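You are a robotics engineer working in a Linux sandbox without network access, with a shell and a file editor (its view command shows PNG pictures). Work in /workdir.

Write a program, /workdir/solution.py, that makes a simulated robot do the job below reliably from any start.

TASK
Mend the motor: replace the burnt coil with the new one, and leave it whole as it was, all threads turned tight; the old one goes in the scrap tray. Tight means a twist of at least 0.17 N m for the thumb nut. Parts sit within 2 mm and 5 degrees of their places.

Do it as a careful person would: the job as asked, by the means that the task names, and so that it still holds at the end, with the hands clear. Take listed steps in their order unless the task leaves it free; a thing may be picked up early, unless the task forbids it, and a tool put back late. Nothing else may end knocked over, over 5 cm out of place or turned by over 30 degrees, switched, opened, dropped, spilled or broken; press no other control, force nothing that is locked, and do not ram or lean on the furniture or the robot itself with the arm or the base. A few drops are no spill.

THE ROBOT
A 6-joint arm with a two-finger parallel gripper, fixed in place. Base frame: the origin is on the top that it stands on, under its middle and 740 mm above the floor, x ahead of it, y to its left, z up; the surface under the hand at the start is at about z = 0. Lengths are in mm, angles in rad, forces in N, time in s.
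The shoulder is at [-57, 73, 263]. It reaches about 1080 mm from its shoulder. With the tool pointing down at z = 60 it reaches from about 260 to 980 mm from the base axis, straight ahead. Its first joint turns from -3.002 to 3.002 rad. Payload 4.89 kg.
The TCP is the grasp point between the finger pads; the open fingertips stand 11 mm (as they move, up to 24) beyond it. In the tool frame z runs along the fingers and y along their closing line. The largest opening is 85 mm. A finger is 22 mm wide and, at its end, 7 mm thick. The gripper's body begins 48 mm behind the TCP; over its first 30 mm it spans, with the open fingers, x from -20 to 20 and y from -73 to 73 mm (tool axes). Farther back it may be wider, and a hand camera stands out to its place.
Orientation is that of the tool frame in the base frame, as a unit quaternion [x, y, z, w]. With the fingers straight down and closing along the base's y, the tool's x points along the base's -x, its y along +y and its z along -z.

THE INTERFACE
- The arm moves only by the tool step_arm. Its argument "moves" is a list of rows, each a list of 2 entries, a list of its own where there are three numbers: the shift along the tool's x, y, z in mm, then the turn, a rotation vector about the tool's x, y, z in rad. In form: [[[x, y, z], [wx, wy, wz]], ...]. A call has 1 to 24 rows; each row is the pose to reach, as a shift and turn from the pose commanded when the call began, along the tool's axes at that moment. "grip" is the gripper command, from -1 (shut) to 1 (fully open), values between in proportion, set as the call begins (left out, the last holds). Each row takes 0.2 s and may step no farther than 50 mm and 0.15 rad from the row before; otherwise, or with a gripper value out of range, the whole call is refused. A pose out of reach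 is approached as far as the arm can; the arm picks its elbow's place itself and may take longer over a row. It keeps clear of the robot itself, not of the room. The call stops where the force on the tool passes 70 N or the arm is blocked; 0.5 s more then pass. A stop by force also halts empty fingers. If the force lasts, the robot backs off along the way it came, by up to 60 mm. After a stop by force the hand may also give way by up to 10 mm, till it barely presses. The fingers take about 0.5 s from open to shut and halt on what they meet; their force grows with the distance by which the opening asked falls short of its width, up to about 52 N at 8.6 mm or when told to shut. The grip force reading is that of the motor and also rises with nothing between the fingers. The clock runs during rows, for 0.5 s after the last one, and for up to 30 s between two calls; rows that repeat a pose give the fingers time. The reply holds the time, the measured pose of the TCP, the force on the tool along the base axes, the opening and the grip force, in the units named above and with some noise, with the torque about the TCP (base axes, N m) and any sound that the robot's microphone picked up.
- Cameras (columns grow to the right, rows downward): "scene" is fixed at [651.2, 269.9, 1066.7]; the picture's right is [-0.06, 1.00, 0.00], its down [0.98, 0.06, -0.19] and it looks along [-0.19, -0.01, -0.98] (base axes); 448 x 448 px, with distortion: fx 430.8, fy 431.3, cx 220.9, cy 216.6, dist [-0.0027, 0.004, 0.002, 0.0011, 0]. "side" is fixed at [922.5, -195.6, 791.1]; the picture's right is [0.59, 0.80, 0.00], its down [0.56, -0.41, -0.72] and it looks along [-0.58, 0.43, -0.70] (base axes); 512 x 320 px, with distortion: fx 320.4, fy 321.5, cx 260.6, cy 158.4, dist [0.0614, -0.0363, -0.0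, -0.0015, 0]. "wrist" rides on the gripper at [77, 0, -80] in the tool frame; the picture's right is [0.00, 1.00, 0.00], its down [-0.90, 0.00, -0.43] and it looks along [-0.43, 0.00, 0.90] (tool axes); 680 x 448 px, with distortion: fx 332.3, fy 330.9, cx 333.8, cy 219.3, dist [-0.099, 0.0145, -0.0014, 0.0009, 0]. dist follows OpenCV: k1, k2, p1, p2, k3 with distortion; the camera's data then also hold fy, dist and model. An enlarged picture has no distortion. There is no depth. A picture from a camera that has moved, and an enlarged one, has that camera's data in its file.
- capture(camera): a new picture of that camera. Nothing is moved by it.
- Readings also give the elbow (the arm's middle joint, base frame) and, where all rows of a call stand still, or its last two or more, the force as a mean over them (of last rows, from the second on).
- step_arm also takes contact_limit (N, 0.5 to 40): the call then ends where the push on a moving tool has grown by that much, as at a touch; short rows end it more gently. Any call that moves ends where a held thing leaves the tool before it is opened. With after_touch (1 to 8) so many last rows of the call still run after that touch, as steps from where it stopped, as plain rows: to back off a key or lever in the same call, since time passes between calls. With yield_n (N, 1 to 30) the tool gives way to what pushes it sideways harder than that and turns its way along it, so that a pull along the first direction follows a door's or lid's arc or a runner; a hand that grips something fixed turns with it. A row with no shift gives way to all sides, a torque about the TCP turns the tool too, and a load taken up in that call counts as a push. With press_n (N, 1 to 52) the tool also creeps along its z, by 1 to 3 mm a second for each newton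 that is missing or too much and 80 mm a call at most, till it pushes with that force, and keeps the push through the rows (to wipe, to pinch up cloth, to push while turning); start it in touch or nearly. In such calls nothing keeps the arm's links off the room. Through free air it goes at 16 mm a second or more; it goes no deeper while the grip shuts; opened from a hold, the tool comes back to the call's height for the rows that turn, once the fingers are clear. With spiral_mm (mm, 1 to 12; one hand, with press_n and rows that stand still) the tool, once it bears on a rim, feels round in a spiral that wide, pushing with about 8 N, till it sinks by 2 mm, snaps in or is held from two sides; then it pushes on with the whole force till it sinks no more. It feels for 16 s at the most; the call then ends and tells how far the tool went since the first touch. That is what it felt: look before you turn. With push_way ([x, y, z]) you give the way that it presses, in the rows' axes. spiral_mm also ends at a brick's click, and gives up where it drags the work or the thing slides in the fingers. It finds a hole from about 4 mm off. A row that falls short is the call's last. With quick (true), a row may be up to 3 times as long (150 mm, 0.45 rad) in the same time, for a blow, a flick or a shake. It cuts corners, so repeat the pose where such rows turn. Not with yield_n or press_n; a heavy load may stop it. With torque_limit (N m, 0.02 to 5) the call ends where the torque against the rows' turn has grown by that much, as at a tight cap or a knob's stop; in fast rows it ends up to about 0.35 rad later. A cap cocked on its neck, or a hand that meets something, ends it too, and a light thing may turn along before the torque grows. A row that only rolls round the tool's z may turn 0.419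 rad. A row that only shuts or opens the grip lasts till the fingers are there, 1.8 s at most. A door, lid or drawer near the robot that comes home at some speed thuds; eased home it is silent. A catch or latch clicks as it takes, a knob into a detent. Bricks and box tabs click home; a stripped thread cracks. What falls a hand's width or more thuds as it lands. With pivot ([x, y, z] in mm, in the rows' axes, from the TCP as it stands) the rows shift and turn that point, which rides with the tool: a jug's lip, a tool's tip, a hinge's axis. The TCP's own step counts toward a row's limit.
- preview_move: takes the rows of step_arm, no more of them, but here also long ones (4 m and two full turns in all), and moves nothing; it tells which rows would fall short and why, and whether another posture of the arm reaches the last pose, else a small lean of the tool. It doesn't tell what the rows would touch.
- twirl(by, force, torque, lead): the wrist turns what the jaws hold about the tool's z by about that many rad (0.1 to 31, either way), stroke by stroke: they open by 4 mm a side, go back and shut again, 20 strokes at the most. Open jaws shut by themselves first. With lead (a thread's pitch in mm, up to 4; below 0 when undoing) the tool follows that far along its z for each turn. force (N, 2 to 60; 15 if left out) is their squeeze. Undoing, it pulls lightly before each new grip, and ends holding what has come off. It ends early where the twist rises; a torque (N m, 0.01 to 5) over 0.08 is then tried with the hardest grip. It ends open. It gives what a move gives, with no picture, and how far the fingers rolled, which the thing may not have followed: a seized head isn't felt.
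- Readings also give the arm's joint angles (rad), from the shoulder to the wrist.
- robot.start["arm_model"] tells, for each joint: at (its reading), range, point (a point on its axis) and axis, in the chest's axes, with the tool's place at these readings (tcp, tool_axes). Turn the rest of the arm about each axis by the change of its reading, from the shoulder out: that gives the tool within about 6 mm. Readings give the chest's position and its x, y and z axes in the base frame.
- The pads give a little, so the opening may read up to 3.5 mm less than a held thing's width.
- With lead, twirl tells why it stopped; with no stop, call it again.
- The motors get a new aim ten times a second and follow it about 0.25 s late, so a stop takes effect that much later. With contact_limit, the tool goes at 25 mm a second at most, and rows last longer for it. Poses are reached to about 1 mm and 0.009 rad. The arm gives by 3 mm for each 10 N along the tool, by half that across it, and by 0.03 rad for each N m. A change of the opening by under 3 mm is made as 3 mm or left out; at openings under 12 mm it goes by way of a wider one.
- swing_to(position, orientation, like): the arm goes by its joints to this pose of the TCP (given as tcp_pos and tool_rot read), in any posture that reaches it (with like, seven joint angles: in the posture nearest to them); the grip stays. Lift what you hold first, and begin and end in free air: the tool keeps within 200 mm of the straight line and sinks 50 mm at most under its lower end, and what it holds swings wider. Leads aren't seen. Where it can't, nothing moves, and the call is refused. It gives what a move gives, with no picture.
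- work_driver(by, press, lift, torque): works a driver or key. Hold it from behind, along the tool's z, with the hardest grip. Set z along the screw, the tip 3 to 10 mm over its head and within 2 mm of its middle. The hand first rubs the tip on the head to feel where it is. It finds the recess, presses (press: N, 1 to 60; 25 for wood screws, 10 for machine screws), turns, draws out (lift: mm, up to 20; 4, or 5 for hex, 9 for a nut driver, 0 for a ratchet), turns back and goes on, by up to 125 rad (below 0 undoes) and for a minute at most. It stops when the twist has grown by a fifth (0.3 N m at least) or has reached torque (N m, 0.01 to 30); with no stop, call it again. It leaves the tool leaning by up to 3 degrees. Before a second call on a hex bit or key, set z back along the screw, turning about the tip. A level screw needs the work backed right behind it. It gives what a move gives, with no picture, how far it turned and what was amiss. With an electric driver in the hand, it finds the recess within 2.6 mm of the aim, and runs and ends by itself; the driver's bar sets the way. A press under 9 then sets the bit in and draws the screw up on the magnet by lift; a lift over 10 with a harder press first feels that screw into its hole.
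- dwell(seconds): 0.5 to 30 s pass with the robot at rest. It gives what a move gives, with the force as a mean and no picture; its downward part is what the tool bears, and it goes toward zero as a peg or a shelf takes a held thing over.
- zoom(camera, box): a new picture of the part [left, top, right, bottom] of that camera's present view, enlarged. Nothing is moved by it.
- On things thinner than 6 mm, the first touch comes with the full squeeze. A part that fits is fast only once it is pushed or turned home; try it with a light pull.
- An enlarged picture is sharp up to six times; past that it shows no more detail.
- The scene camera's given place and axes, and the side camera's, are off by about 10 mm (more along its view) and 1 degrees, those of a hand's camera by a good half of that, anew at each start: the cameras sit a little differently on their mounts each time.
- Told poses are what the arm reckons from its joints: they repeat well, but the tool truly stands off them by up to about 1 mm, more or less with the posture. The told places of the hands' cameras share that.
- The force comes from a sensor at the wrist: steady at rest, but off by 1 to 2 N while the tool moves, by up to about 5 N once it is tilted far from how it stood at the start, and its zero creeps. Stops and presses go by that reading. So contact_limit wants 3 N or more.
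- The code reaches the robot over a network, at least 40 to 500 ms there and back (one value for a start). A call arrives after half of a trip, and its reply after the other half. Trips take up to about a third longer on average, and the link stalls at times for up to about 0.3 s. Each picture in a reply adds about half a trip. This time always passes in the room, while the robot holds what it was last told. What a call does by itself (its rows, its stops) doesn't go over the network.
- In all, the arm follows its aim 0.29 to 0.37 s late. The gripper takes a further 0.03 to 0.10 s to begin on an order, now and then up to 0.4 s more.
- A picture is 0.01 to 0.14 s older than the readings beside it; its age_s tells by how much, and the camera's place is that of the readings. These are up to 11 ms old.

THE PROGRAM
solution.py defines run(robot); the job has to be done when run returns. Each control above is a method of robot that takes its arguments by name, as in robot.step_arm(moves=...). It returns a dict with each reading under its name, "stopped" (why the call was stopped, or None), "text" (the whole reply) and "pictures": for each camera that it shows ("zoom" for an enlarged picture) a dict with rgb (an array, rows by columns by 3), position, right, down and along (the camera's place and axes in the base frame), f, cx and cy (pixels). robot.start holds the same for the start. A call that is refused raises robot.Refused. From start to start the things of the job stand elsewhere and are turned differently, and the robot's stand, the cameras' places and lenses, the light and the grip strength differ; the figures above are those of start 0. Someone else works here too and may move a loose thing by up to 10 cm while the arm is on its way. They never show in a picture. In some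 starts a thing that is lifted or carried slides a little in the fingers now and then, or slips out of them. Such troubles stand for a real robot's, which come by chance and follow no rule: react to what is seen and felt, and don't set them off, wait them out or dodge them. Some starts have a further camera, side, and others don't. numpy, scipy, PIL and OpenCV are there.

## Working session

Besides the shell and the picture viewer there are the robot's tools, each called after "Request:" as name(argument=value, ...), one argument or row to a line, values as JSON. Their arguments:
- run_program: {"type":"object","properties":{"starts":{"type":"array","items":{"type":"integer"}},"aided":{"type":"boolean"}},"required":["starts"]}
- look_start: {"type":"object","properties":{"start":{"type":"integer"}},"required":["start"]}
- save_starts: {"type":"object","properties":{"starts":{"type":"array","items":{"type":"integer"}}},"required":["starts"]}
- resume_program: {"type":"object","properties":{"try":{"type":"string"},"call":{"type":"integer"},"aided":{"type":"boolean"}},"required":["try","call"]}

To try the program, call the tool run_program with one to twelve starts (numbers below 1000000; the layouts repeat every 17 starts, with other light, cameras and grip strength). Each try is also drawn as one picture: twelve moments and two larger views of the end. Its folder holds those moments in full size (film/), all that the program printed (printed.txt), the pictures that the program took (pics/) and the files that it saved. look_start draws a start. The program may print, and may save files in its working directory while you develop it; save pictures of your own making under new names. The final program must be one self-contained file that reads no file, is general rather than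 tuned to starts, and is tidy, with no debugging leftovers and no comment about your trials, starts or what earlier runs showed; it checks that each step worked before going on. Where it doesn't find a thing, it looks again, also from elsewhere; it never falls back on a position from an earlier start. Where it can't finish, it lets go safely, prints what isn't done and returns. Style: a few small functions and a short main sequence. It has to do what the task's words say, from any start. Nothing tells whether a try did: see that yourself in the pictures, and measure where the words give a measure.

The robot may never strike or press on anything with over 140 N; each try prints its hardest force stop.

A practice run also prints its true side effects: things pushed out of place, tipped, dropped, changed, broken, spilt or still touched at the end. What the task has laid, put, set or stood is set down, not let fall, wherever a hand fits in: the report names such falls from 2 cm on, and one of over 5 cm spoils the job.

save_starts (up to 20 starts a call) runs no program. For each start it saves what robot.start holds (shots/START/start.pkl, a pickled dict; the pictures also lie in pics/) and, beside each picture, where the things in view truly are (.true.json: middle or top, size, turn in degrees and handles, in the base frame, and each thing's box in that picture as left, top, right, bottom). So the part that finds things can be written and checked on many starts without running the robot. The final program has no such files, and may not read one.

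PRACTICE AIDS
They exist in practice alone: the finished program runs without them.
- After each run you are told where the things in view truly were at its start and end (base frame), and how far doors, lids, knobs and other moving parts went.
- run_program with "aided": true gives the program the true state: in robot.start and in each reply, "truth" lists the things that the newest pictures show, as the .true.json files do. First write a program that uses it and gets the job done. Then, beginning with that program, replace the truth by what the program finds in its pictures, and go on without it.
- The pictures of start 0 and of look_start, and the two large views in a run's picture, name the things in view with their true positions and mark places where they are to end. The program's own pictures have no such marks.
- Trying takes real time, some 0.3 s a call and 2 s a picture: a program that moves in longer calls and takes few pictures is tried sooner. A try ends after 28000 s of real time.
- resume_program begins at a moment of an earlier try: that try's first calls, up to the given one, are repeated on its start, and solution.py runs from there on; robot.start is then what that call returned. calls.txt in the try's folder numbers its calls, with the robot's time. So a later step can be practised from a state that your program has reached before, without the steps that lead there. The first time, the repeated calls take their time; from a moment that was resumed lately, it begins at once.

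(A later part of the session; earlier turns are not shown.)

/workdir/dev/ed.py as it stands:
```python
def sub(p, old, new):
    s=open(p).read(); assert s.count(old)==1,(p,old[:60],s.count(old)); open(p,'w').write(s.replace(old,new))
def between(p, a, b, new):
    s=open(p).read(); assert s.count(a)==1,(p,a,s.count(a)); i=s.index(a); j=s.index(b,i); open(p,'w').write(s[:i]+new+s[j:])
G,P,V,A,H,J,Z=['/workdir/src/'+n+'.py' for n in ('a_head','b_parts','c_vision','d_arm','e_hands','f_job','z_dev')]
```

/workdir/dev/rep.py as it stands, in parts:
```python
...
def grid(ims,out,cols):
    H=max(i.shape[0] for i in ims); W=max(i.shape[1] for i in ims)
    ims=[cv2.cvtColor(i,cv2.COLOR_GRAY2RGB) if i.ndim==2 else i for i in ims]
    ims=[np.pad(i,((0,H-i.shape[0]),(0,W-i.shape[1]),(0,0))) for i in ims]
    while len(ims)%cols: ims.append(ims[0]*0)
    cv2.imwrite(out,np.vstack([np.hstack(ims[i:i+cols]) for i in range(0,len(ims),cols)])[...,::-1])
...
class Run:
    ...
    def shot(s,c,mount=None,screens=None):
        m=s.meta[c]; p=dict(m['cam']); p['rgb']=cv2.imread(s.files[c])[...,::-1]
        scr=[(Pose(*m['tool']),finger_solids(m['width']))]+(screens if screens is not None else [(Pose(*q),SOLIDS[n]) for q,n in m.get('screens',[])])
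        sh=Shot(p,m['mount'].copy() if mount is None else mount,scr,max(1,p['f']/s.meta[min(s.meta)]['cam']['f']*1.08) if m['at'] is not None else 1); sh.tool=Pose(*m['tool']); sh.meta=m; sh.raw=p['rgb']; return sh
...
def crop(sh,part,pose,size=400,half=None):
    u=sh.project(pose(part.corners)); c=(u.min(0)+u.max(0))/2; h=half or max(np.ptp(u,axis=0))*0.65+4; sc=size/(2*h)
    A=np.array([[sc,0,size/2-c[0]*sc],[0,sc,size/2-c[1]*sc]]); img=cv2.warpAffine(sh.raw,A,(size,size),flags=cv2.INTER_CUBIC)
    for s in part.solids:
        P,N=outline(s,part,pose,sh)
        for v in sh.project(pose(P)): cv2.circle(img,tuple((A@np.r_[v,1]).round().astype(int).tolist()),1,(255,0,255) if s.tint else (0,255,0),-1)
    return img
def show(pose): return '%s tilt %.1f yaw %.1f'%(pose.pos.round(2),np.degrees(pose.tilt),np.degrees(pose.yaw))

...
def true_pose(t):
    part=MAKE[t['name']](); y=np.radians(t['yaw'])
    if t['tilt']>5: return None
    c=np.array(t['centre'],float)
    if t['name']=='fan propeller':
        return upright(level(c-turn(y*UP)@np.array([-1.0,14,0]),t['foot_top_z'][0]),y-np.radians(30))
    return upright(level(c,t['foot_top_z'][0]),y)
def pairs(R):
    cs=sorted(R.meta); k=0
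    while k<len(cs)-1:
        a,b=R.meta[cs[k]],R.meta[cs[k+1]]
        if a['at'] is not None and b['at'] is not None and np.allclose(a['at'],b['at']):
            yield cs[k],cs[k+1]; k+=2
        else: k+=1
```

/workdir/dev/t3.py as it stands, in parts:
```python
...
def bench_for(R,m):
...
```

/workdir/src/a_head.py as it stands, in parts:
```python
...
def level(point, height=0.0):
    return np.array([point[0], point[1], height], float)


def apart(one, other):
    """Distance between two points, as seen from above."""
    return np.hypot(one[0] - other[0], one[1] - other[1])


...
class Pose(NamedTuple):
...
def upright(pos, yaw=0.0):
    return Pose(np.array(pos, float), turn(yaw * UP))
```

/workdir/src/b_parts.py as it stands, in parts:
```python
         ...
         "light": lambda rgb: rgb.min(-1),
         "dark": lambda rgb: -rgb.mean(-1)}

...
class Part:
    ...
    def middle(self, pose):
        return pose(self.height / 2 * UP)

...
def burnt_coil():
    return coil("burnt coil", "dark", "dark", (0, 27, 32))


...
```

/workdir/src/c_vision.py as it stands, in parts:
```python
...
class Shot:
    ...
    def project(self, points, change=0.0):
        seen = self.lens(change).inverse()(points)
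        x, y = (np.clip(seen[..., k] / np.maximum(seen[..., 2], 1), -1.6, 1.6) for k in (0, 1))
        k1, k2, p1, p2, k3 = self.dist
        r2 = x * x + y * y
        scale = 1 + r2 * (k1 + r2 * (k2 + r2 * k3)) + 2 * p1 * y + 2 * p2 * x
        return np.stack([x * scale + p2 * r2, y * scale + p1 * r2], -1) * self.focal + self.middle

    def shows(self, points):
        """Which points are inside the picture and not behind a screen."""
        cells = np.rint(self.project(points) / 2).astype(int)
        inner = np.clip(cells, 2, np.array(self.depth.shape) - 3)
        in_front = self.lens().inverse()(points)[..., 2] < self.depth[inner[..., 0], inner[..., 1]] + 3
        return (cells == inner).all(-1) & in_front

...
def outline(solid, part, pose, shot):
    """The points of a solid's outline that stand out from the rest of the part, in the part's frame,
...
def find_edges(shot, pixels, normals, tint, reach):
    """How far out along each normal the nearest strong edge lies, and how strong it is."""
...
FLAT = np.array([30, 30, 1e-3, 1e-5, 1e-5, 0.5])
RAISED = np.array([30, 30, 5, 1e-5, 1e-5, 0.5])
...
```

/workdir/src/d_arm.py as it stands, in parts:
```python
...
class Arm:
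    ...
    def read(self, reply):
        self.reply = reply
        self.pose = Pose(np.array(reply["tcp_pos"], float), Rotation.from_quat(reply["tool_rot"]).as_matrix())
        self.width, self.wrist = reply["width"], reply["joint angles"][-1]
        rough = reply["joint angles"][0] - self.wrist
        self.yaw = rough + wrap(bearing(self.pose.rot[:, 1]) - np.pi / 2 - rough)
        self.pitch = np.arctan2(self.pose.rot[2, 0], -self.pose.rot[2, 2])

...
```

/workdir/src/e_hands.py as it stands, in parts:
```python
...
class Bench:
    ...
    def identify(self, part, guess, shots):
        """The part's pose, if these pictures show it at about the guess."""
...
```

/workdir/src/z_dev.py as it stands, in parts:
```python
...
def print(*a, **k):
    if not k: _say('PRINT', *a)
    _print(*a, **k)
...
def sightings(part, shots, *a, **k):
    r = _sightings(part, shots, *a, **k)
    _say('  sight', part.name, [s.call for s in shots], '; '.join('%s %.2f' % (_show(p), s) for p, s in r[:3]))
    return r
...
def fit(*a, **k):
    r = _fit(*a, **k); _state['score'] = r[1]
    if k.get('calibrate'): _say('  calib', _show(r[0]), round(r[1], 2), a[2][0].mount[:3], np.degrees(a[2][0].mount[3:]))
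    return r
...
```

Request:
run_program(
  starts=[42,43,44,45,46,47],
  aided=true,
)

```text
start 42: the program ran to its end; ended at 1315 s after 774 calls; force stops 0; side effects: none; picture: runs/035_start42/film.png
truly, at the start (base frame, mm): new coil middle [471.0, 21.0, 20.0], turned -139.0 degrees; motor cover middle [350.0, 150.0, 81.0], turned 0.0 degrees; thumb nut middle [304.0, 150.0, 93.0], turned 0.0 degrees; thumb nut middle [396.0, 150.0, 93.0], turned 0.0 degrees; fan propeller middle [349.0, 164.0, 134.0], turned 0.0 degrees; burnt coil middle [350.0, 150.0, 58.0], turned 0.0 degrees; motor scrap top [699.0, 227.0, 4.0], turned 37.0 degrees; fan motor leaflet middle [377.0, 463.0, 133.0], turned -3.0 degrees
truly, at the end (base frame, mm): motor rotor middle [350.0, 150.0, 86.0], turned 0.0 degrees; new coil middle [471.0, 21.0, 20.0], turned -139.0 degrees; motor cover middle [585.0, 96.0, 18.0], turned 6.0 degrees; thumb nut middle [491.0, 151.0, 8.0], turned -67.0 degrees; thumb nut middle [405.0, 31.0, 8.0], turned -112.0 degrees; fan propeller middle [375.0, -85.0, 18.0], turned 0.0 degrees; burnt coil middle [693.0, 175.0, 33.0], turned 42.0 degrees; motor scrap top [702.0, 221.0, 4.0], turned 39.0 degrees; rotor stand middle [540.0, 260.0, 8.0], turned 0.0 degrees; fan motor leaflet middle [377.0, 463.0, 133.0], turned -3.0 degrees; scrap tray middle [702.0, 221.0, 13.0], turned 39.0 degrees
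Trouble: the burnt coil slipped out of the fingers.
Trouble: the burnt coil was not found.
Trouble: the burnt coil was not found.
Trouble: the burnt coil was not found.
Trouble: the burnt coil was not found.
Trouble: the burnt coil was not found.
Trouble: the burnt coil was not found.
Trouble: the burnt coil was not found.
Not done: scrapping the burnt coil; fitting the new coil; fitting the cover; fitting a thumb nut; fitting a thumb nut; tightening the thumb nuts; x.

start 43: the program ran to its end; ended at 1111 s after 615 calls; force stops 0; side effects: none; picture: runs/035_start43/film.png
truly, at the start (base frame, mm): new coil middle [610.0, 62.0, 20.0], turned 176.0 degrees; motor cover middle [400.0, 200.0, 81.0], turned 0.0 degrees; thumb nut middle [354.0, 200.0, 93.0], turned 0.0 degrees; thumb nut middle [446.0, 200.0, 93.0], turned 0.0 degrees; fan propeller middle [399.0, 214.0, 134.0], turned 0.0 degrees; burnt coil middle [400.0, 200.0, 58.0], turned 0.0 degrees; motor scrap top [784.0, 310.0, 4.0], turned 18.0 degrees; fan motor leaflet middle [396.0, 551.0, 133.0], turned 1.0 degrees
truly, at the end (base frame, mm): motor rotor middle [400.0, 200.0, 86.0], turned 0.0 degrees; new coil middle [400.0, 200.0, 58.0], turned 175.0 degrees; motor cover middle [400.0, 200.0, 81.0], turned 0.0 degrees; thumb nut middle [354.0, 200.0, 93.0], turned -56.0 degrees; thumb nut middle [446.0, 200.0, 93.0], turned -119.0 degrees; fan propeller middle [419.0, 29.0, 18.0], turned 0.0 degrees; burnt coil middle [784.0, 310.0, 24.0], turned 0.0 degrees; motor scrap top [784.0, 310.0, 4.0], turned 18.0 degrees; rotor stand middle [590.0, 310.0, 8.0], turned 0.0 degrees; fan motor leaflet middle [396.0, 551.0, 133.0], turned 1.0 degrees; pivot block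 middle [260.0, -120.0, 15.0], turned -14.0 degrees
The motor is mended.

start 44: the program ran to its end; ended at 1198 s after 603 calls; force stops 0; side effects: none; picture: runs/035_start44/film.png
truly, at the start (base frame, mm): new coil middle [680.0, 119.0, 20.0], turned -68.0 degrees; motor cover middle [498.0, 150.0, 81.0], turned 0.0 degrees; thumb nut middle [452.0, 150.0, 93.0], turned 0.0 degrees; thumb nut middle [544.0, 150.0, 93.0], turned 0.0 degrees; fan propeller middle [497.0, 164.0, 134.0], turned 0.0 degrees; burnt coil middle [498.0, 150.0, 58.0], turned 0.0 degrees; motor scrap top [881.0, 229.0, 4.0], turned -18.0 degrees; fan motor leaflet middle [497.0, 453.0, 133.0], turned 8.0 degrees
truly, at the end (base frame, mm): motor rotor middle [498.0, 150.0, 86.0], turned 0.0 degrees; new coil middle [498.0, 150.0, 58.0], turned -75.0 degrees; motor cover middle [498.0, 150.0, 81.0], turned 0.0 degrees; thumb nut middle [452.0, 150.0, 93.0], turned -116.0 degrees; thumb nut middle [544.0, 150.0, 93.0], turned -56.0 degrees; fan propeller middle [521.0, -22.0, 18.0], turned 0.0 degrees; burnt coil middle [881.0, 229.0, 24.0], turned 0.0 degrees; motor scrap top [881.0, 229.0, 4.0], turned -18.0 degrees; rotor stand middle [688.0, 260.0, 8.0], turned 0.0 degrees; fan motor leaflet middle [497.0, 453.0, 133.0], turned 8.0 degrees; pivot block middle [358.0, -170.0, 15.0], turned -14.0 degrees; scrap tray middle [881.0, 229.0, 13.0], turned -18.0 degrees
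The motor is mended.

start 45: the program ran to its end; ended at 1245 s after 610 calls; force stops 0; side effects: none; picture: runs/035_start45/film.png
truly, at the start (base frame, mm): new coil middle [504.0, 97.0, 20.0], turned -35.0 degrees; motor cover middle [498.0, 251.0, 81.0], turned 0.0 degrees; thumb nut middle [452.0, 251.0, 93.0], turned 0.0 degrees; thumb nut middle [544.0, 251.0, 93.0], turned 0.0 degrees; fan propeller middle [496.0, 265.0, 134.0], turned 0.0 degrees; burnt coil middle [498.0, 251.0, 58.0], turned 0.0 degrees; motor scrap top [794.0, 199.0, 4.0], turned 8.0 degrees; pivot block middle [358.0, -69.0, 15.0], turned -14.0 degrees
truly, at the end (base frame, mm): motor rotor middle [498.0, 251.0, 86.0], turned 0.0 degrees; new coil middle [498.0, 250.0, 58.0], turned -36.0 degrees; motor cover middle [498.0, 251.0, 81.0], turned 0.0 degrees; thumb nut middle [452.0, 251.0, 93.0], turned -56.0 degrees; thumb nut middle [544.0, 251.0, 93.0], turned -146.0 degrees; fan propeller middle [652.0, 39.0, 18.0], turned 0.0 degrees; burnt coil middle [793.0, 198.0, 24.0], turned 1.0 degrees; motor scrap top [794.0, 199.0, 4.0], turned 8.0 degrees; rotor stand middle [688.0, 361.0, 8.0], turned 0.0 degrees; fan motor leaflet middle [403.0, 523.0, 133.0], turned 10.0 degrees; scrap tray middle [794.0, 199.0, 13.0], turned 8.0 degrees; pivot block middle [358.0, -69.0, 15.0], turned -14.0 degrees
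The motor is mended.

start 46: the program ran to its end; ended at 1060 s after 606 calls; force stops 0; side effects: none; picture: runs/035_start46/film.png
truly, at the start (base frame, mm): new coil middle [624.0, 271.0, 20.0], turned 59.0 degrees; motor cover middle [449.0, 250.0, 81.0], turned 0.0 degrees; thumb nut middle [403.0, 250.0, 93.0], turned 0.0 degrees; thumb nut middle [495.0, 250.0, 93.0], turned 0.0 degrees; fan propeller middle [447.0, 264.0, 134.0], turned 0.0 degrees; burnt coil middle [449.0, 250.0, 58.0], turned 0.0 degrees; motor scrap top [832.0, 242.0, 4.0], turned 37.0 degrees
truly, at the end (base frame, mm): motor rotor middle [449.0, 250.0, 86.0], turned 0.0 degrees; new coil middle [448.0, 250.0, 58.0], turned 59.0 degrees; motor cover middle [449.0, 250.0, 81.0], turned 0.0 degrees; thumb nut middle [403.0, 250.0, 93.0], turned -161.0 degrees; thumb nut middle [495.0, 250.0, 93.0], turned -56.0 degrees; fan propeller middle [467.0, 79.0, 18.0], turned 0.0 degrees; burnt coil middle [832.0, 241.0, 24.0], turned 1.0 degrees; motor scrap top [832.0, 242.0, 4.0], turned 37.0 degrees; rotor stand middle [639.0, 360.0, 8.0], turned 0.0 degrees; fan motor leaflet middle [563.0, 566.0, 133.0], turned 6.0 degrees; pivot block middle [309.0, -70.0, 15.0], turned -14.0 degrees; scrap tray middle [832.0, 242.0, 13.0], turned 37.0 degrees
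The motor is mended.

start 47: the program ran to its end; ended at 1211 s after 650 calls; force stops 0; side effects: none; picture: runs/035_start47/film.png
truly, at the start (base frame, mm): new coil middle [512.0, 58.0, 20.0], turned -63.0 degrees; motor cover middle [350.0, 250.0, 81.0], turned 0.0 degrees; thumb nut middle [304.0, 250.0, 93.0], turned 0.0 degrees; thumb nut middle [396.0, 250.0, 93.0], turned 0.0 degrees; fan propeller middle [349.0, 264.0, 134.0], turned 0.0 degrees; motor scrap top [614.0, 185.0, 4.0], turned -177.0 degrees; scrap tray middle [614.0, 185.0, 13.0], turned -177.0 degrees; rotor stand middle [540.0, 360.0, 8.0], turned 0.0 degrees
truly, at the end (base frame, mm): motor rotor middle [350.0, 250.0, 86.0], turned 1.0 degrees; new coil middle [350.0, 250.0, 58.0], turned -63.0 degrees; motor cover middle [350.0, 250.0, 81.0], turned 1.0 degrees; thumb nut middle [304.0, 250.0, 93.0], turned -105.0 degrees; thumb nut middle [396.0, 250.0, 93.0], turned -101.0 degrees; fan propeller middle [374.0, 104.0, 18.0], turned 0.0 degrees; burnt coil middle [614.0, 186.0, 24.0], turned 0.0 degrees; motor scrap top [614.0, 185.0, 4.0], turned -177.0 degrees; rotor stand middle [540.0, 360.0, 8.0], turned 0.0 degrees; fan motor leaflet middle [277.0, 560.0, 133.0], turned 11.0 degrees; scrap tray middle [614.0, 185.0, 13.0], turned -177.0 degrees; pivot block middle [210.0, -70.0, 15.0], turned -14.0 degrees
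Trouble: the thumb nut slipped out of the fingers.
Trouble: the thumb nut slipped out of the fingers.
The motor is mended.
```

```bash
cd /workdir && for d in runs/035_start*; do echo == $d; grep -E ' tighten ' $d/log.txt | awk '{printf "%s:%s@%s ", $4,$6,$8}'; echo; grep -A1 -E 'CURVE|crack' $d/log.txt | grep -v '^--' | grep -v 'CURVE start' | cut -c1-230; done
```

```text
== runs/035_start42

== runs/035_start43
354.0:0.18@0.574 446.0:0.18@0.735 354.0:0.32@0.632 446.0:0.35@0.497 354.0:0.48@0.838 446.0:0.45@0.271 354.0:0.47@0.398 446.0:0.46@0.302 446.0:0.45@1.297 354.0:0.51@0.302 
 [400.0, 200.0, 81.0]:0.0/0 [354.0, 200.0, 93.0]:-106.0/0 [446.0, 200.0, 93.0]:-118.0/0
 977.8 #522 CURVE 446.0 -1.0 -43 -29 -40 -14 -33 -19 -25 -17 -28 -8 -21 -23 -20 -15 -15 -13 -4 -11 -13 2 -5 -7 1 4 -5 -3 -13 -13 3 -12 -2 -5 -5 3 -3 -5 -3 -5 4 -3 
       [400.0, 200.0, 81.0]:0.0/0 [354.0, 200.0, 93.0]:-106.0/0 [446.0, 200.0, 93.0]:-56.0/0
1110.5 #614 CURVE 354.0 -1.0 11 9 -24 -37 -51 -13 -28 -25 -46 -22 -28 -7 -13 -1 -1 -31 -25 -30 -2 4 -22 -20 -12 3 3 0 -14 -9 8 -13 0 2 8 -9 6 -4 -2 0 -12 0 
       [400.0, 200.0, 81.0]:0.0/0 [354.0, 200.0, 93.0]:-56.0/0 [446.0, 200.0, 93.0]:-119.0/0
== runs/035_start44
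452.0:0.19@0.723 544.0:0.19@0.674 452.0:0.4@0.101 544.0:0.34@0.136 452.0:0.47@0.225 544.0:0.49@0.209 452.0:0.57@0.227 544.0:0.46@0.168 452.0:0.49@1.047 544.0:0.46@0.161 
 [498.0, 150.0, 81.0]:0.0/0 [452.0, 150.0, 93.0]:-120.0/0 [544.0, 150.0, 93.0]:-118.0/0
1050.3 #510 CURVE 452.0 -1.0 -14' -31' -34' -7' -7' -3' -28' -23' -17' -8' -19' -24' -16' -18 -13 -15 -12 -13 -10 -10 -6 -7 -12 0 3 5 -6 -4 0 -4 3 1 -4 0 -7 -8 -6 -4 -2 -3 
       [498.0, 150.0, 81.0]:0.0/0 [452.0, 150.0, 93.0]:-57.0/0 [544.0, 150.0, 93.0]:-118.0/0
1196.7 #602 CURVE 544.0 -1.0 -16' -37' -10 -32 -32 -30 -18 -27 -21 -22 -16 -19 -18 -9 -11 -11 -10 -12 -3 -6 -8 -8 -5 -8 -6 -5 -6 -3 1 -2 -6 -1 0 -5 -2 -5 -3 4 2 2 
       [498.0, 150.0, 81.0]:0.0/0 [452.0, 150.0, 93.0]:-116.0/0 [544.0, 150.0, 93.0]:-56.0/0
== runs/035_start45
451.0:0.21@0.956 543.0:0.18@0.508 451.0:0.36@0.335 543.0:0.41@0.749 451.0:0.5@0.415 543.0:0.46@0.895 451.0:0.5@0.433 543.0:0.48@0.291 543.0:0.47@0.986 451.0:0.45@0.426 
 [498.0, 251.0, 81.0]:0.0/0 [452.0, 251.0, 93.0]:-119.0/0 [544.0, 251.0, 93.0]:-151.0/0
1104.1 #523 CURVE 543.0 -1.0 9' 20 13 -3 -19 -20 -39 -46 -27 -47 -38 -28 -38 -22 -36 -22 -20 -21 -25 -23 -25 -21 -14 -21 -3 1 -10 -13 -5 -11 -13 0 -13 -12 -5 -11 -8 -12 -10 -10 
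       [498.0, 251.0, 81.0]:0.0/0 [452.0, 251.0, 93.0]:-119.0/0 [544.0, 251.0, 93.0]:-101.0/0
1244.1 #609 CURVE 451.0 -1.0 -43' -37' -23' -32 -22 -33 -30 -15 -23 -24 -18 -16 -18 -17 -13 -3 -10 1 10 -4 -12 9 -6 -6 -7 10 -8 -5 -5 -9 2 1 -2 -6 -4 -3 -4 -6 -7 -7 
       [498.0, 251.0, 81.0]:0.0/0 [452.0, 251.0, 93.0]:-56.0/0 [544.0, 251.0, 93.0]:-146.0/0
== runs/035_start46
403.0:0.18@0.895 495.0:0.19@0.815 403.0:0.37@0.571 495.0:0.37@0.459 403.0:0.48@0.414 495.0:0.46@0.384 403.0:0.49@0.527 495.0:0.51@0.38 403.0:0.49@1.312 495.0:0.45@0.389 
 [449.0, 250.0, 81.0]:0.0/0 [403.0, 250.0, 93.0]:-167.0/0 [495.0, 250.0, 93.0]:-118.0/0
 938.8 #514 CURVE 403.0 -1.0 -7' -39' -35' -9' -26' -39' -15' -35' -31' -14' -20' -7' -26' -22' -21' -6' -16' -9' -13' -13' -14 -11 -3 -5 -9 -4 -6 0 -5 -3 -3 -5 -5 -5 -6 -1 -2 1 -4 -4 
       [449.0, 250.0, 81.0]:0.0/0 [403.0, 250.0, 93.0]:-102.0/0 [495.0, 250.0, 93.0]:-118.0/0
1059.6 #605 CURVE 495.0 -1.0 -15 -28 -36 -28 -29 -28 -25 -11 -23 -5 1 -14 -10 -1 -1 -6 6 -10 8 -11 -6 6 8 7 -7 -6 -7 -5 -3 -6 5 6 -5 5 -4 2 -2 -5 -6 2 
       [449.0, 250.0, 81.0]:0.0/0 [403.0, 250.0, 93.0]:-161.0/0 [495.0, 250.0, 93.0]:-56.0/0
== runs/035_start47
304.0:0.18@0.742 396.0:0.19@0.813 304.0:0.32@0.895 396.0:0.33@0.44 304.0:0.46@1.112 396.0:0.45@0.51 304.0:0.56@0.456 396.0:0.48@0.396 304.0:0.51@1.292 396.0:0.55@0.447 
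 [350.0, 250.0, 81.0]:1.0/0 [304.0, 250.0, 93.0]:-107.0/0 [396.0, 250.0, 93.0]:-160.0/0
1075.8 #558 CURVE 304.0 -1.0 24 25 -4 -13 -13 -30 -37 -48 -8 -22 -40 -16 -35 -7 -19 -29 -29 -2 -26 -23 3 -22 -20 -15 7 -13 -8 -11 -6 12 -4 1 -2 6 6 7 -8 8 3 -8 
       [350.0, 250.0, 81.0]:1.0/0 [304.0, 250.0, 93.0]:-56.0/0 [396.0, 250.0, 93.0]:-160.0/0
1210.6 #649 CURVE 396.0 -1.0 -29 -34 -30 -37 -34 -19 -19 -24 -28 -26 -11 -17 -16 -4 11 -18 -15 -8 -14 5 1 3 2 3 -4 1 6 -10 -11 -8 1 5 4 -8 5 7 -7 -5 2 2 
       [350.0, 250.0, 81.0]:1.0/0 [304.0, 250.0, 93.0]:-105.0/0 [396.0, 250.0, 93.0]:-101.0/0
```

```bash
cd /workdir && grep -v '   step' runs/035_start42/log.txt | sed -n '/STEP scrap/,$p' | head -24 | cut -c1-250; grep -B6 -m1 'PRINT' runs/035_start42/log.txt | cut -c1-200; cat > dev/t2.py <<'EOF'
exec(open('/workdir/dev/rep.py').read())
R=Run('035_start42/'); ims=[]
for a,c in list(pairs(R))[1:]:
    m=R.meta[c]
    if apart(m['at'],(693,175))<50 and m['cam']['f']>600 and len(ims)<4:
        for k in (a,c): ims.append(R.shot(k).raw); print(k,m['at'],[(t['centre'],t['tilt'],t['yaw'],t['foot_top_z']) for t in m['truth'] if 'burnt' in t['name']])
grid(ims,'/workdir/v/a.png',2)
EOF
python3 dev/t2.py
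```

```text
 279.8 #137 STEP scrap_old_coil
 285.3 #140   sight scrap tray [140] [702.97 229.54  -1.96] tilt 0.0 yaw 36.6 0.90
 289.7 #144   sight scrap tray [142, 144] [700.18 227.93   0.03] tilt 0.0 yaw 36.7 0.81
 289.7 #144  examine scrap tray [700.18 227.94   0.  ] tilt 0.0 yaw 36.7 mid [700.18 227.94  12.5 ] TRUE [699.0, 227.0, 13.0] tilt 0 yaw 37.0 z [0.0, 25.0]
 308.7 #151 PRINT Trouble: the burnt coil slipped out of the fingers.
 318.6 #159   sight scrap tray [157, 159] [702.82 221.31   0.16] tilt 0.0 yaw 39.2 0.82; [702.82 221.31   0.16] tilt 0.0 yaw 39.2 0.82
 318.6 #159  examine scrap tray [702.84 221.3    0.  ] tilt 0.0 yaw 39.2 mid [702.84 221.3   12.5 ] TRUE [702.0, 221.0, 13.0] tilt 0 yaw 39.0 z [0.0, 25.0]
 323.6 #163   sight burnt coil [161, 163] [671.63 192.25   1.88] tilt 0.0 yaw 11.5 0.19; [741.96 205.35  27.  ] tilt 90.0 yaw -80.5 0.13
 323.6 #163   sight burnt coil [161, 163] [671.31 192.74   3.2 ] tilt 0.0 yaw -1.9 0.22; [716.9  216.15  34.3 ] tilt 90.0 yaw 44.0 0.19
 323.6 #163  examine burnt coil None mid None TRUE [693.0, 175.0, 33.0] tilt 90 yaw 42.0 z [3.0, 63.0]
 326.7 #165   sight burnt coil [165] [673.66 184.96  32.17] tilt 90.0 yaw 44.8 0.48; [1001.73   33.66   29.78] tilt 90.0 yaw 158.1 0.44; [1008.22  178.11   30.1 ] tilt 90.0 yaw 4.4 0.41
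 326.7 #165   sight burnt coil [165] 
 326.7 #165   sight burnt coil [165] 
 331.2 #167   sight burnt coil [167] [490.14 410.92   0.78] tilt 0.0 yaw 3.4 0.53; [409.83 387.88  28.94] tilt 90.0 yaw 139.8 0.50; [1006.17  134.54   28.05] tilt 90.0 yaw 3.2 0.41
 331.2 #167   sight burnt coil [167] [356.98 145.39  55.08] tilt 90.0 yaw 124.4 0.47; [381.26 160.08  54.15] tilt 90.0 yaw -176.2 0.41; [357.44 147.41  54.59] tilt 90.0 yaw 6.5 0.18
 331.2 #167   sight burnt coil [167] [368.41 149.72  36.84] tilt 0.0 yaw 14.9 0.73; [400.51 168.78  67.74] tilt 90.0 yaw -49.8 0.49; [385.16 157.35  67.18] tilt 90.0 yaw 150.0 0.33
 337.7 #171   sight burnt coil [169, 171] [348.18 132.77  62.88] tilt 90.0 yaw 174.2 0.27; [391.3  149.27  69.31] tilt 90.0 yaw -135.5 0.16
 337.7 #171   sight burnt coil [169, 171] [330.04 149.39  55.43] tilt 90.0 yaw 179.5 0.20; [377.3  190.33  53.07] tilt 90.0 yaw -0.2 0.18
 337.7 #171  examine burnt coil None mid None TRUE [693.0, 175.0, 33.0] tilt 90 yaw 42.0 z [3.0, 63.0]
 343.4 #175   sight burnt coil [173, 175] [481.32 396.86  37.81] tilt 90.0 yaw 101.0 0.28; [449.3  380.38  42.14] tilt 90.0 yaw -157.3 0.27
 343.4 #175  examine burnt coil None mid None TRUE [693.0, 175.0, 33.0] tilt 90 yaw 42.0 z [3.0, 63.0]
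 351.0 #178   sight burnt coil [178] [470.62  21.82  30.59] tilt 90.0 yaw 137.5 0.59; [679.09 191.3   34.28] tilt 90.0 yaw 42.8 0.49; [1008.14  377.37   27.54] tilt 90.0 yaw -2.4 0.39
 351.0 #178   sight burnt coil [178] [350.17 175.43  53.89] tilt 90.0 yaw 58.4 0.72; [422.29 179.12  56.62] tilt 90.0 yaw 168.7 0.43; [351.63 184.23  52.73] tilt 90.0 yaw -171.3 0.26
 351.0 #178   sight burnt coil [178] [368.85 158.65  37.75] tilt 0.0 yaw 12.2 0.68; [391.2  155.85  63.68] tilt 90.0 yaw -127.8 0.47; [426.56 255.98  67.09] tilt 90.0 yaw -6.6 0.25
 295.2 #146    step 3 {'grip': 0.32} [349.4, 149.8, 122.9] j6 0.054 F [-0.3, 0.3, 0.3] Tz 0.02 w 56.3  
 298.3 #147    step 12 {'contact_limit': 5} [350.0, 150.8, 92.9] j6 0.058 F [-0.2, 0.1, 0.2] Tz 0.0 w 56.3  
 300.1 #148    step 1 {'grip': -1.0} [349.9, 150.8, 92.9] j6 0.058 F [-0.4, 0.7, 0.8] Tz -0.01 w 48.1  
 304.8 #149    step 20 {} [350.2, 150.6, 202.3] j6 0.056 F [-0.5, 0.0, -3.9] Tz -0.01 w 48.1  
 306.6 #150    step 5 {} [470.5, 177.9, 202.0] j6 0.105 F [-1.3, 0.0, -3.2] Tz -0.01 w 48.1  
 308.7 #151    step 8 {} [700.1, 228.0, 104.6] j6 0.14 F [-0.8, 0.1, -0.5] Tz 0.01 w 0.0 stopped in row 8: the held thing left the tool; the commanded pose is  
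 308.7 #151 PRINT Trouble: the burnt coil slipped out of the fingers.
406 [683.24 163.    29.  ] [([693.0, 175.0, 33.0], 90, 42.0, [3.0, 63.0])]
408 [683.24 163.    29.  ] [([693.0, 175.0, 33.0], 90, 42.0, [3.0, 63.0])]
434 [687.73 170.06  31.51] [([693.0, 175.0, 33.0], 90, 42.0, [3.0, 63.0])]
436 [687.73 170.06  31.51] [([693.0, 175.0, 33.0], 90, 42.0, [3.0, 63.0])]
```

View /workdir/v/a.png

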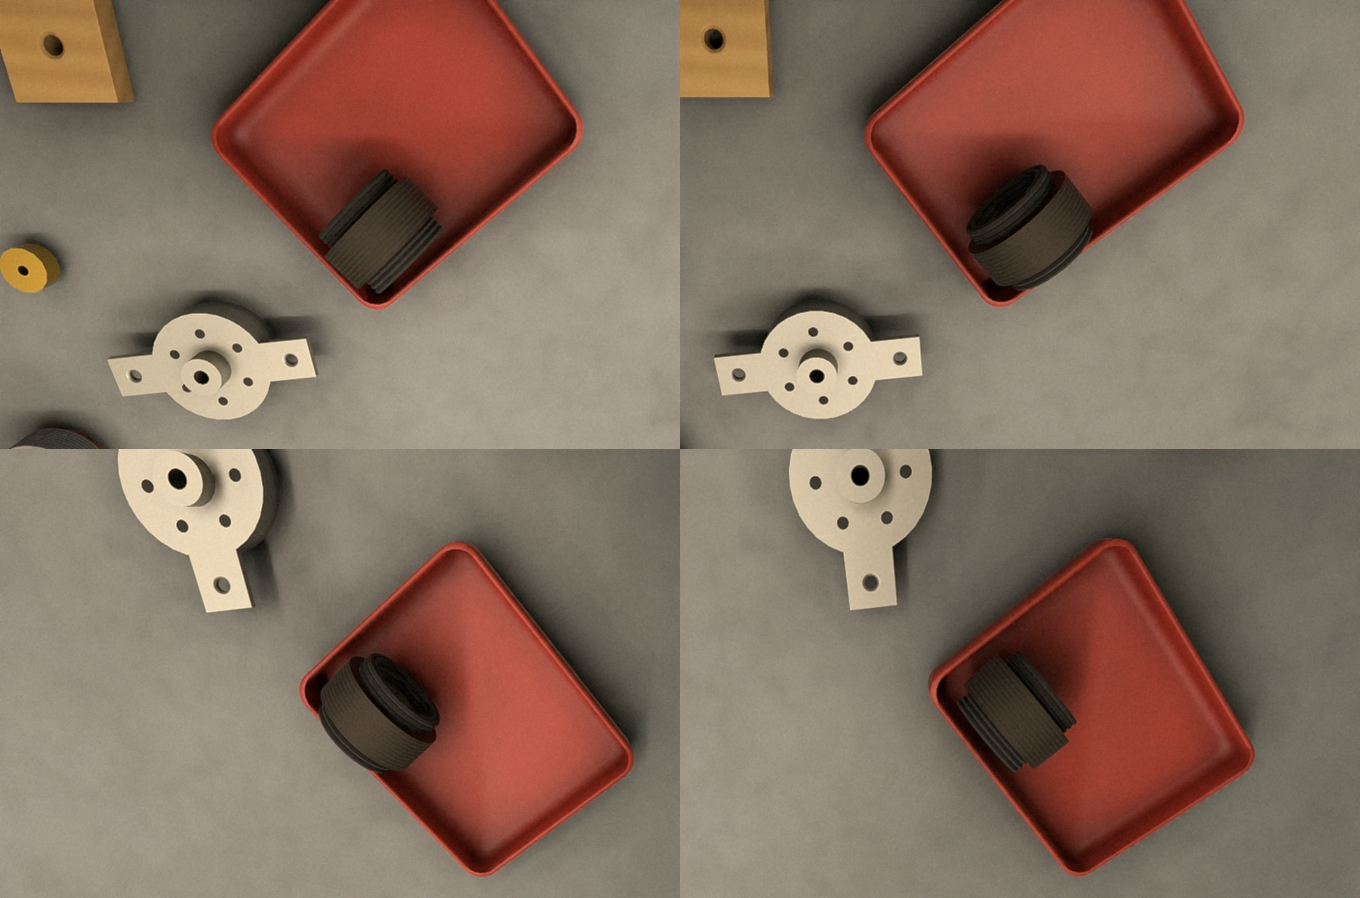

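```bash
cd /workdir && python3 - <<'EOF'
exec(open('dev/ed.py').read())
sub(P,'"dark": lambda rgb: -rgb.mean(-1)}','"dark": lambda rgb: rgb.min(-1) - 2 * rgb.max(-1)}')
EOF
cat > dev/t2.py <<'EOF'
exec(open('/workdir/dev/t3.py').read().split("if __name__")[0])
R=Run('035_start42/'); ims=[]; part=burnt_coil()
for c in sorted(R.meta):
    m=R.meta[c]
    if m['at'] is None and 160<c<230:
        s=R.shot(c); f=sightings(part,[s],level(Pose(*m['tool']).pos),330)
        print(c,'; '.join('%s %.2f'%(part.middle(p).round(),sc) for p,sc in f[:3]))
for a,c in ((161,163),(406,408),(434,436)):
    m=R.meta[c]; b=bench_for(R,m); sh=[R.shot(a),R.shot(c)]; r=b.identify(b.old_coil,upright(level(m['at'])),sh); print(r and (show(r),part.middle(r),fit(part,r,sh,RAISED,(2,2))[1]))
    if r: ims+=[crop(s,part,r,220) for s in sh]
grid(ims,'/workdir/v/a.png',6)
EOF
python3 dev/t2.py; python3 dev/t3.py 030_start34/ 030_start40/ 035_start47/ 035_start44/ | cut -c1-150
```

```text
165 [694. 175.  31.] 0.80; [1012.  388.   29.] 0.54; [632. 141.  29.] 0.31
167 [693. 177.  31.] 0.88; [1034.  336.   29.] 0.34; [358. 160.  30.] 0.32
178 [694. 192.  29.] 0.47; [1021.  118.   20.] 0.41; [505.  67.  30.] 0.41
189 [696. 178.  28.] 0.68; [455. 161.  29.] 0.29; [430.  -4.  29.] 0.28
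199 [698. 177.  20.] 0.67; [ 381. -150.   29.] 0.36; [590. 239.  30.] 0.32
209 [692. 177.  31.] 0.88; [1043.    8.   30.] 0.48; [1010.   21.   28.] 0.48
219 [694. 177.  31.] 0.89; [694. 177.  31.] 0.89; [418. -68.  29.] 0.38
224 [420. -65.  28.] 0.38; [345. -63.  19.] 0.30; [ 383. -144.   29.] 0.30
None
('[706.17 161.87  33.  ] tilt 90.0 yaw -137.6', array([693.02, 176.26,  33.  ]), np.float64(0.8304093567251462))
('[679.44 191.51  33.  ] tilt 90.0 yaw 42.5', array([692.61, 177.13,  33.  ]), np.float64(0.8830409356725146))
030_start34/ 140 otor cover true [300.0, 200.0, 81.0] t0 y0 -> d [0.2 1.2 0.1] tilt 0 yaw 0 sc 0.91  0.5s
030_start34/ 159 scrap tray true [699.0, 188.0, 13.0] t0 y-34 -> d [ 1.7  1.4 -0. ] tilt 0 yaw -34 sc 0.87  0.1s
030_start34/ 175 scrap tray true [699.0, 188.0, 13.0] t0 y-34 -> d [ 0.9  1.3 -0. ] tilt 0 yaw -34 sc 0.79  0.6s
030_start34/ 179 burnt coil true [701.0, 188.0, 24.0] t0 y-1 -> d [ 0.3  2.3 -0. ] tilt 0 yaw -3 sc 0.91  0.1s
030_start34/ 187 new coil   true [461.0, 218.0, 20.0] t0 y20 -> d [0.5 1.4 0. ] tilt 0 yaw 20 sc 0.94  0.1s
030_start34/ 208 new coil   true [300.0, 200.0, 58.0] t0 y20 -> d [ 0.4  2.  -0. ] tilt 0 yaw 22 sc 0.76  1.3s
030_start34/ 214 otor cover true [560.0, 25.0, 18.0] t0 y0 -> d [0.4 1.4 0.1] tilt 0 yaw -0 sc 0.92  0.5s
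030_start34/ 234 otor cover true [300.0, 200.0, 81.0] t0 y0 -> d [0.6 1.7 0.1] tilt 0 yaw 0 sc 0.92  0.5s
030_start34/ 240 thumb nut  true [435.0, 151.0, 8.0] t0 y-111 -> d [1.1 1.4 0.1] tilt 0 yaw -115 sc 0.77  1.4s
030_start34/ 291 thumb nut  true [501.0, 111.0, 8.0] t0 y-113 -> d [0.7 1.5 0.1] tilt 0 yaw -5 sc 0.74  1.5s
030_start34/ 426  propeller true [384.0, 35.0, 18.0] t0 y0 -> d [0.9 0.3 0. ] tilt 0 yaw -30 sc 1.00  0.1s
030_start34/ 453  propeller true [299.0, 214.0, 134.0] t0 y0 -> d [0.4 1.3 0. ] tilt 0 yaw -30 sc 0.98  0.2s
030_start34/ 461 burnt coil true [701.0, 188.0, 24.0] t0 y-1 -> d [ 0.3  2.2 -0. ] tilt 0 yaw 8 sc 0.95  0.1s
030_start40/ 150 scrap tray true [799.0, 277.0, 13.0] t0 y-11 -> d [ 0.  -0.3 -0. ] tilt 0 yaw -11 sc 0.99  0.1s
030_start40/ 163 scrap tray true [799.0, 277.0, 13.0] t0 y-11 -> d [ 0.  -0.1 -0. ] tilt 0 yaw -11 sc 0.97  0.0s
030_start40/ 167 burnt coil true [451.0, 150.0, 58.0] t0 y0 -> d [-1.   0.2 -0. ] tilt 0 yaw 7 sc 0.68  1.5s
030_start40/ 175 burnt coil true [451.0, 150.0, 58.0] t0 y0 -> d [-0.9  0.4 -0. ] tilt 0 yaw 7 sc 0.68  1.4s
030_start40/ 195 burnt coil true [799.0, 277.0, 24.0] t0 y0 -> d [-0.1  0.7 -0. ] tilt 0 yaw -7 sc 0.98  0.1s
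030_start40/ 203 new coil   true [616.0, 134.0, 20.0] t0 y125 -> d [-0.3  0.7 -0. ] tilt 0 yaw 129 sc 0.95  0.1s
030_start40/ 224 new coil   true [450.0, 150.0, 58.0] t0 y125 -> d [-0.5 -0.1 -0. ] tilt 0 yaw 134 sc 0.81  1.3s
030_start40/ 230 otor cover true [735.0, 54.0, 18.0] t0 y-1 -> d [0.  1.  0.1] tilt 0 yaw -1 sc 0.92  0.4s
030_start40/ 269 otor cover true [450.0, 150.0, 81.0] t0 y0 -> d [-0.1  0.3  0.1] tilt 0 yaw 0 sc 0.93  0.5s
030_start40/ 275 thumb nut  true [571.0, 70.0, 8.0] t0 y-113 -> d [0.  1.2 0.1] tilt 0 yaw -102 sc 0.89  0.2s
030_start40/ 326 thumb nut  true [615.0, 10.0, 8.0] t0 y-102 -> d [0.2 0.5 0.1] tilt 0 yaw -91 sc 0.93  0.2s
030_start40/ 345 thumb nut  true [540.0, 98.0, 8.0] t0 y-119 -> d [-0.5  0.2  0.1] tilt 0 yaw -111 sc 0.91  0.2s
030_start40/ 479  propeller true [474.0, -21.0, 18.0] t0 y0 -> d [0.2 0.  0. ] tilt 0 yaw -30 sc 0.99  0.1s
030_start40/ 503  propeller true [449.0, 164.0, 134.0] t0 y0 -> d [-0.3  0.1  0. ] tilt 0 yaw -30 sc 0.99  0.2s
030_start40/ 511 burnt coil true [799.0, 277.0, 24.0] t0 y0 -> d [-0.2  0.3 -0. ] tilt 0 yaw 2 sc 0.97  0.2s
035_start47/ 124 thumb nut  true [396.0, 250.0, 98.0] t0 y67 -> d [-0.2  0.3  0.3] tilt 0 yaw 68 sc 0.84  2.7s
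035_start47/ 171 scrap tray true [614.0, 185.0, 13.0] t0 y-177 -> d [-0.2  0.3 -0. ] tilt 0 yaw -177 sc 1.00  0.1s
035_start47/ 187 scrap tray true [614.0, 185.0, 13.0] t0 y-177 -> d [-0.4 -0.3 -0. ] tilt 0 yaw -177 sc 0.93  0.1s
035_start47/ 191 burnt coil true [614.0, 186.0, 24.0] t0 y0 -> d [-0.  -0.4 -0. ] tilt 0 yaw 2 sc 0.95  0.2s
035_start47/ 199 new coil   true [512.0, 58.0, 20.0] t0 y-63 -> d [-0.8  0.3 -0. ] tilt 0 yaw -59 sc 0.85  0.1s
035_start47/ 220 new coil   true [350.0, 250.0, 58.0] t0 y-63 -> d [-0.1 -0.  -0. ] tilt 0 yaw 8 sc 0.78  1.4s
035_start47/ 226 otor cover true [480.0, -50.0, 18.0] t0 y0 -> d [-0.2  0.2  0.1] tilt 0 yaw -0 sc 0.92  0.5s
035_start47/ 248 otor cover true [350.0, 250.0, 81.0] t0 y1 -> d [-0.3  0.2  0.1] tilt 0 yaw 1 sc 0.93  0.4s
035_start47/ 254 thumb nut  true [485.0, 250.0, 8.0] t0 y-67 -> d [-0.1  0.5  0.1] tilt 0 yaw -62 sc 0.85  0.2s
035_start47/ 271 thumb nut  true [485.0, 250.0, 8.0] t0 y-65 -> d [-0.3  0.6  0.1] tilt 0 yaw -45 sc 0.85  0.2s
035_start47/ 322 thumb nut  true [480.0, 185.0, 8.0] t0 y-157 -> d [-0.5  0.3  0.1] tilt 0 yaw -131 sc 0.88  0.2s
035_start44/ 144 scrap tray true [881.0, 229.0, 13.0] t0 y-18 -> d [-0.3  0.4 -0. ] tilt 0 yaw -18 sc 0.90  0.1s
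035_start44/ 160 scrap tray true [881.0, 229.0, 13.0] t0 y-18 -> d [ 0.4 -0.4 -0. ] tilt 0 yaw -18 sc 0.78  0.6s
035_start44/ 164 burnt coil true [881.0, 229.0, 24.0] t0 y0 -> d [-0.5  0.3 -0. ] tilt 0 yaw 3 sc 0.91  0.1s
035_start44/ 172 new coil   true [680.0, 119.0, 20.0] t0 y-68 -> d [ 0.   0.1 -0. ] tilt 0 yaw -56 sc 0.94  0.1s
035_start44/ 193 new coil   true [498.0, 150.0, 58.0] t0 y-75 -> d [-0.1  0.2  0. ] tilt 0 yaw 9 sc 0.77  1.4s
035_start44/ 199 otor cover true [718.0, -1.0, 18.0] t0 y1 -> d [0.3 0.1 0.1] tilt 0 yaw 0 sc 0.92  0.5s
035_start44/ 219 otor cover true [498.0, 150.0, 81.0] t0 y0 -> d [-0.1 -0.3  0.1] tilt 0 yaw -0 sc 0.92  0.5s
035_start44/ 225 thumb nut  true [618.0, 69.0, 8.0] t0 y-113 -> d [0.7 0.3 0.1] tilt 0 yaw -104 sc 0.91  0.2s
035_start44/ 276 thumb nut  true [424.0, 39.0, 8.0] t0 y-112 -> d [0.4 0.1 0.1] tilt 0 yaw -128 sc 0.89  0.2s
```

View /workdir/v/a.png

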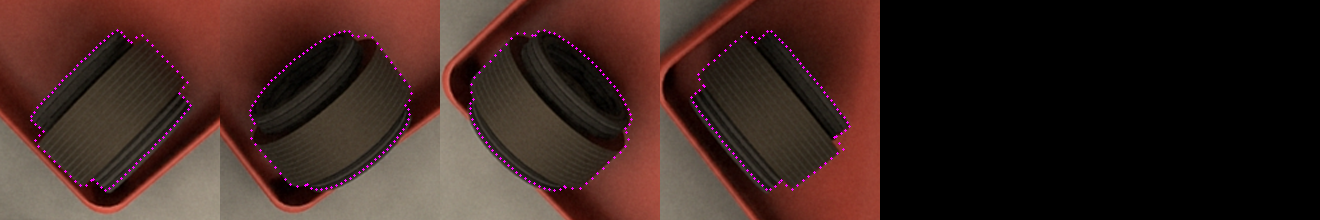

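```bash
cd /workdir && cat > dev/t2.py <<'EOF'
exec(open('/workdir/dev/t3.py').read().split("if __name__")[0])
ims=[]
for name,c,mk in (('030_start34/',291,thumb_nut),('030_start40/',167,burnt_coil),('030_start34/',208,new_coil)):
    R=Run(name); a=[p[0] for p in pairs(R) if p[1]==c][0]; m=R.meta[c]; part=mk(); sh=[R.shot(a),R.shot(c)]
    t=min((t for t in m['truth'] if t['name']==part.name),key=lambda t:apart(t['centre'],m['at']))
    r,sc=fit(part,true_pose(t),sh,FLAT); print(name,show(r),sc,[round(fit(part,r,[s],FLAT,(3,2,2))[1],2) for s in sh])
    for s in sh:
        for so in part.solids:
            P,N=outline(so,part,r,s)
            if len(P):
                miss,st=find_edges(s,s.project(r(P)),N*s.grain,so.tint,2); sv=s.shows(r(P)); print('   ',so.tint,len(P),sv.sum(),'edge %.2f'%(st>0.08)[sv].mean(),'near %.2f'%(abs(miss)<1.3)[sv].mean(),'miss %.2f'%np.median(miss),end=';')
        print(); ims.append(crop(s,part,r,230))
grid(ims,'/workdir/v/a.png',6)
EOF
python3 dev/t2.py
```

```text
030_start34/ [501.73 112.48   0.  ] tilt 0.0 yaw -110.1 0.7350199733688415 [np.float64(0.6), np.float64(0.9)]
    brass 59 59 edge 0.41 near 0.63 miss 0.74;    dark 14 14 edge 1.00 near 1.00 miss 0.04;    None 28 28 edge 1.00 near 0.64 miss -0.22;    None 55 55 edge 1.00 near 1.00 miss 0.17;
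    brass 59 59 edge 1.00 near 0.86 miss -0.01;    dark 14 14 edge 1.00 near 1.00 miss -0.02;    None 29 29 edge 0.97 near 0.66 miss 0.07;    None 55 55 edge 1.00 near 1.00 miss 0.17;
030_start40/ [450.02 150.18  38.  ] tilt 0.0 yaw 6.5 0.6904761904761905 [np.float64(0.69), np.float64(0.71)]
    dark 60 34 edge 1.00 near 0.85 miss 0.05;
    dark 60 34 edge 1.00 near 0.85 miss 0.18;
030_start34/ [300.37 202.03  38.  ] tilt 0.0 yaw 24.1 0.7862453531598513 [np.float64(0.57), np.float64(0.98)]
    None 60 34 edge 0.91 near 0.91 miss -0.27;    copper 60 56 edge 1.00 near 0.54 miss -0.06;
    None 60 40 edge 1.00 near 0.88 miss -0.10;    copper 60 60 edge 1.00 near 1.00 miss 0.05;
```

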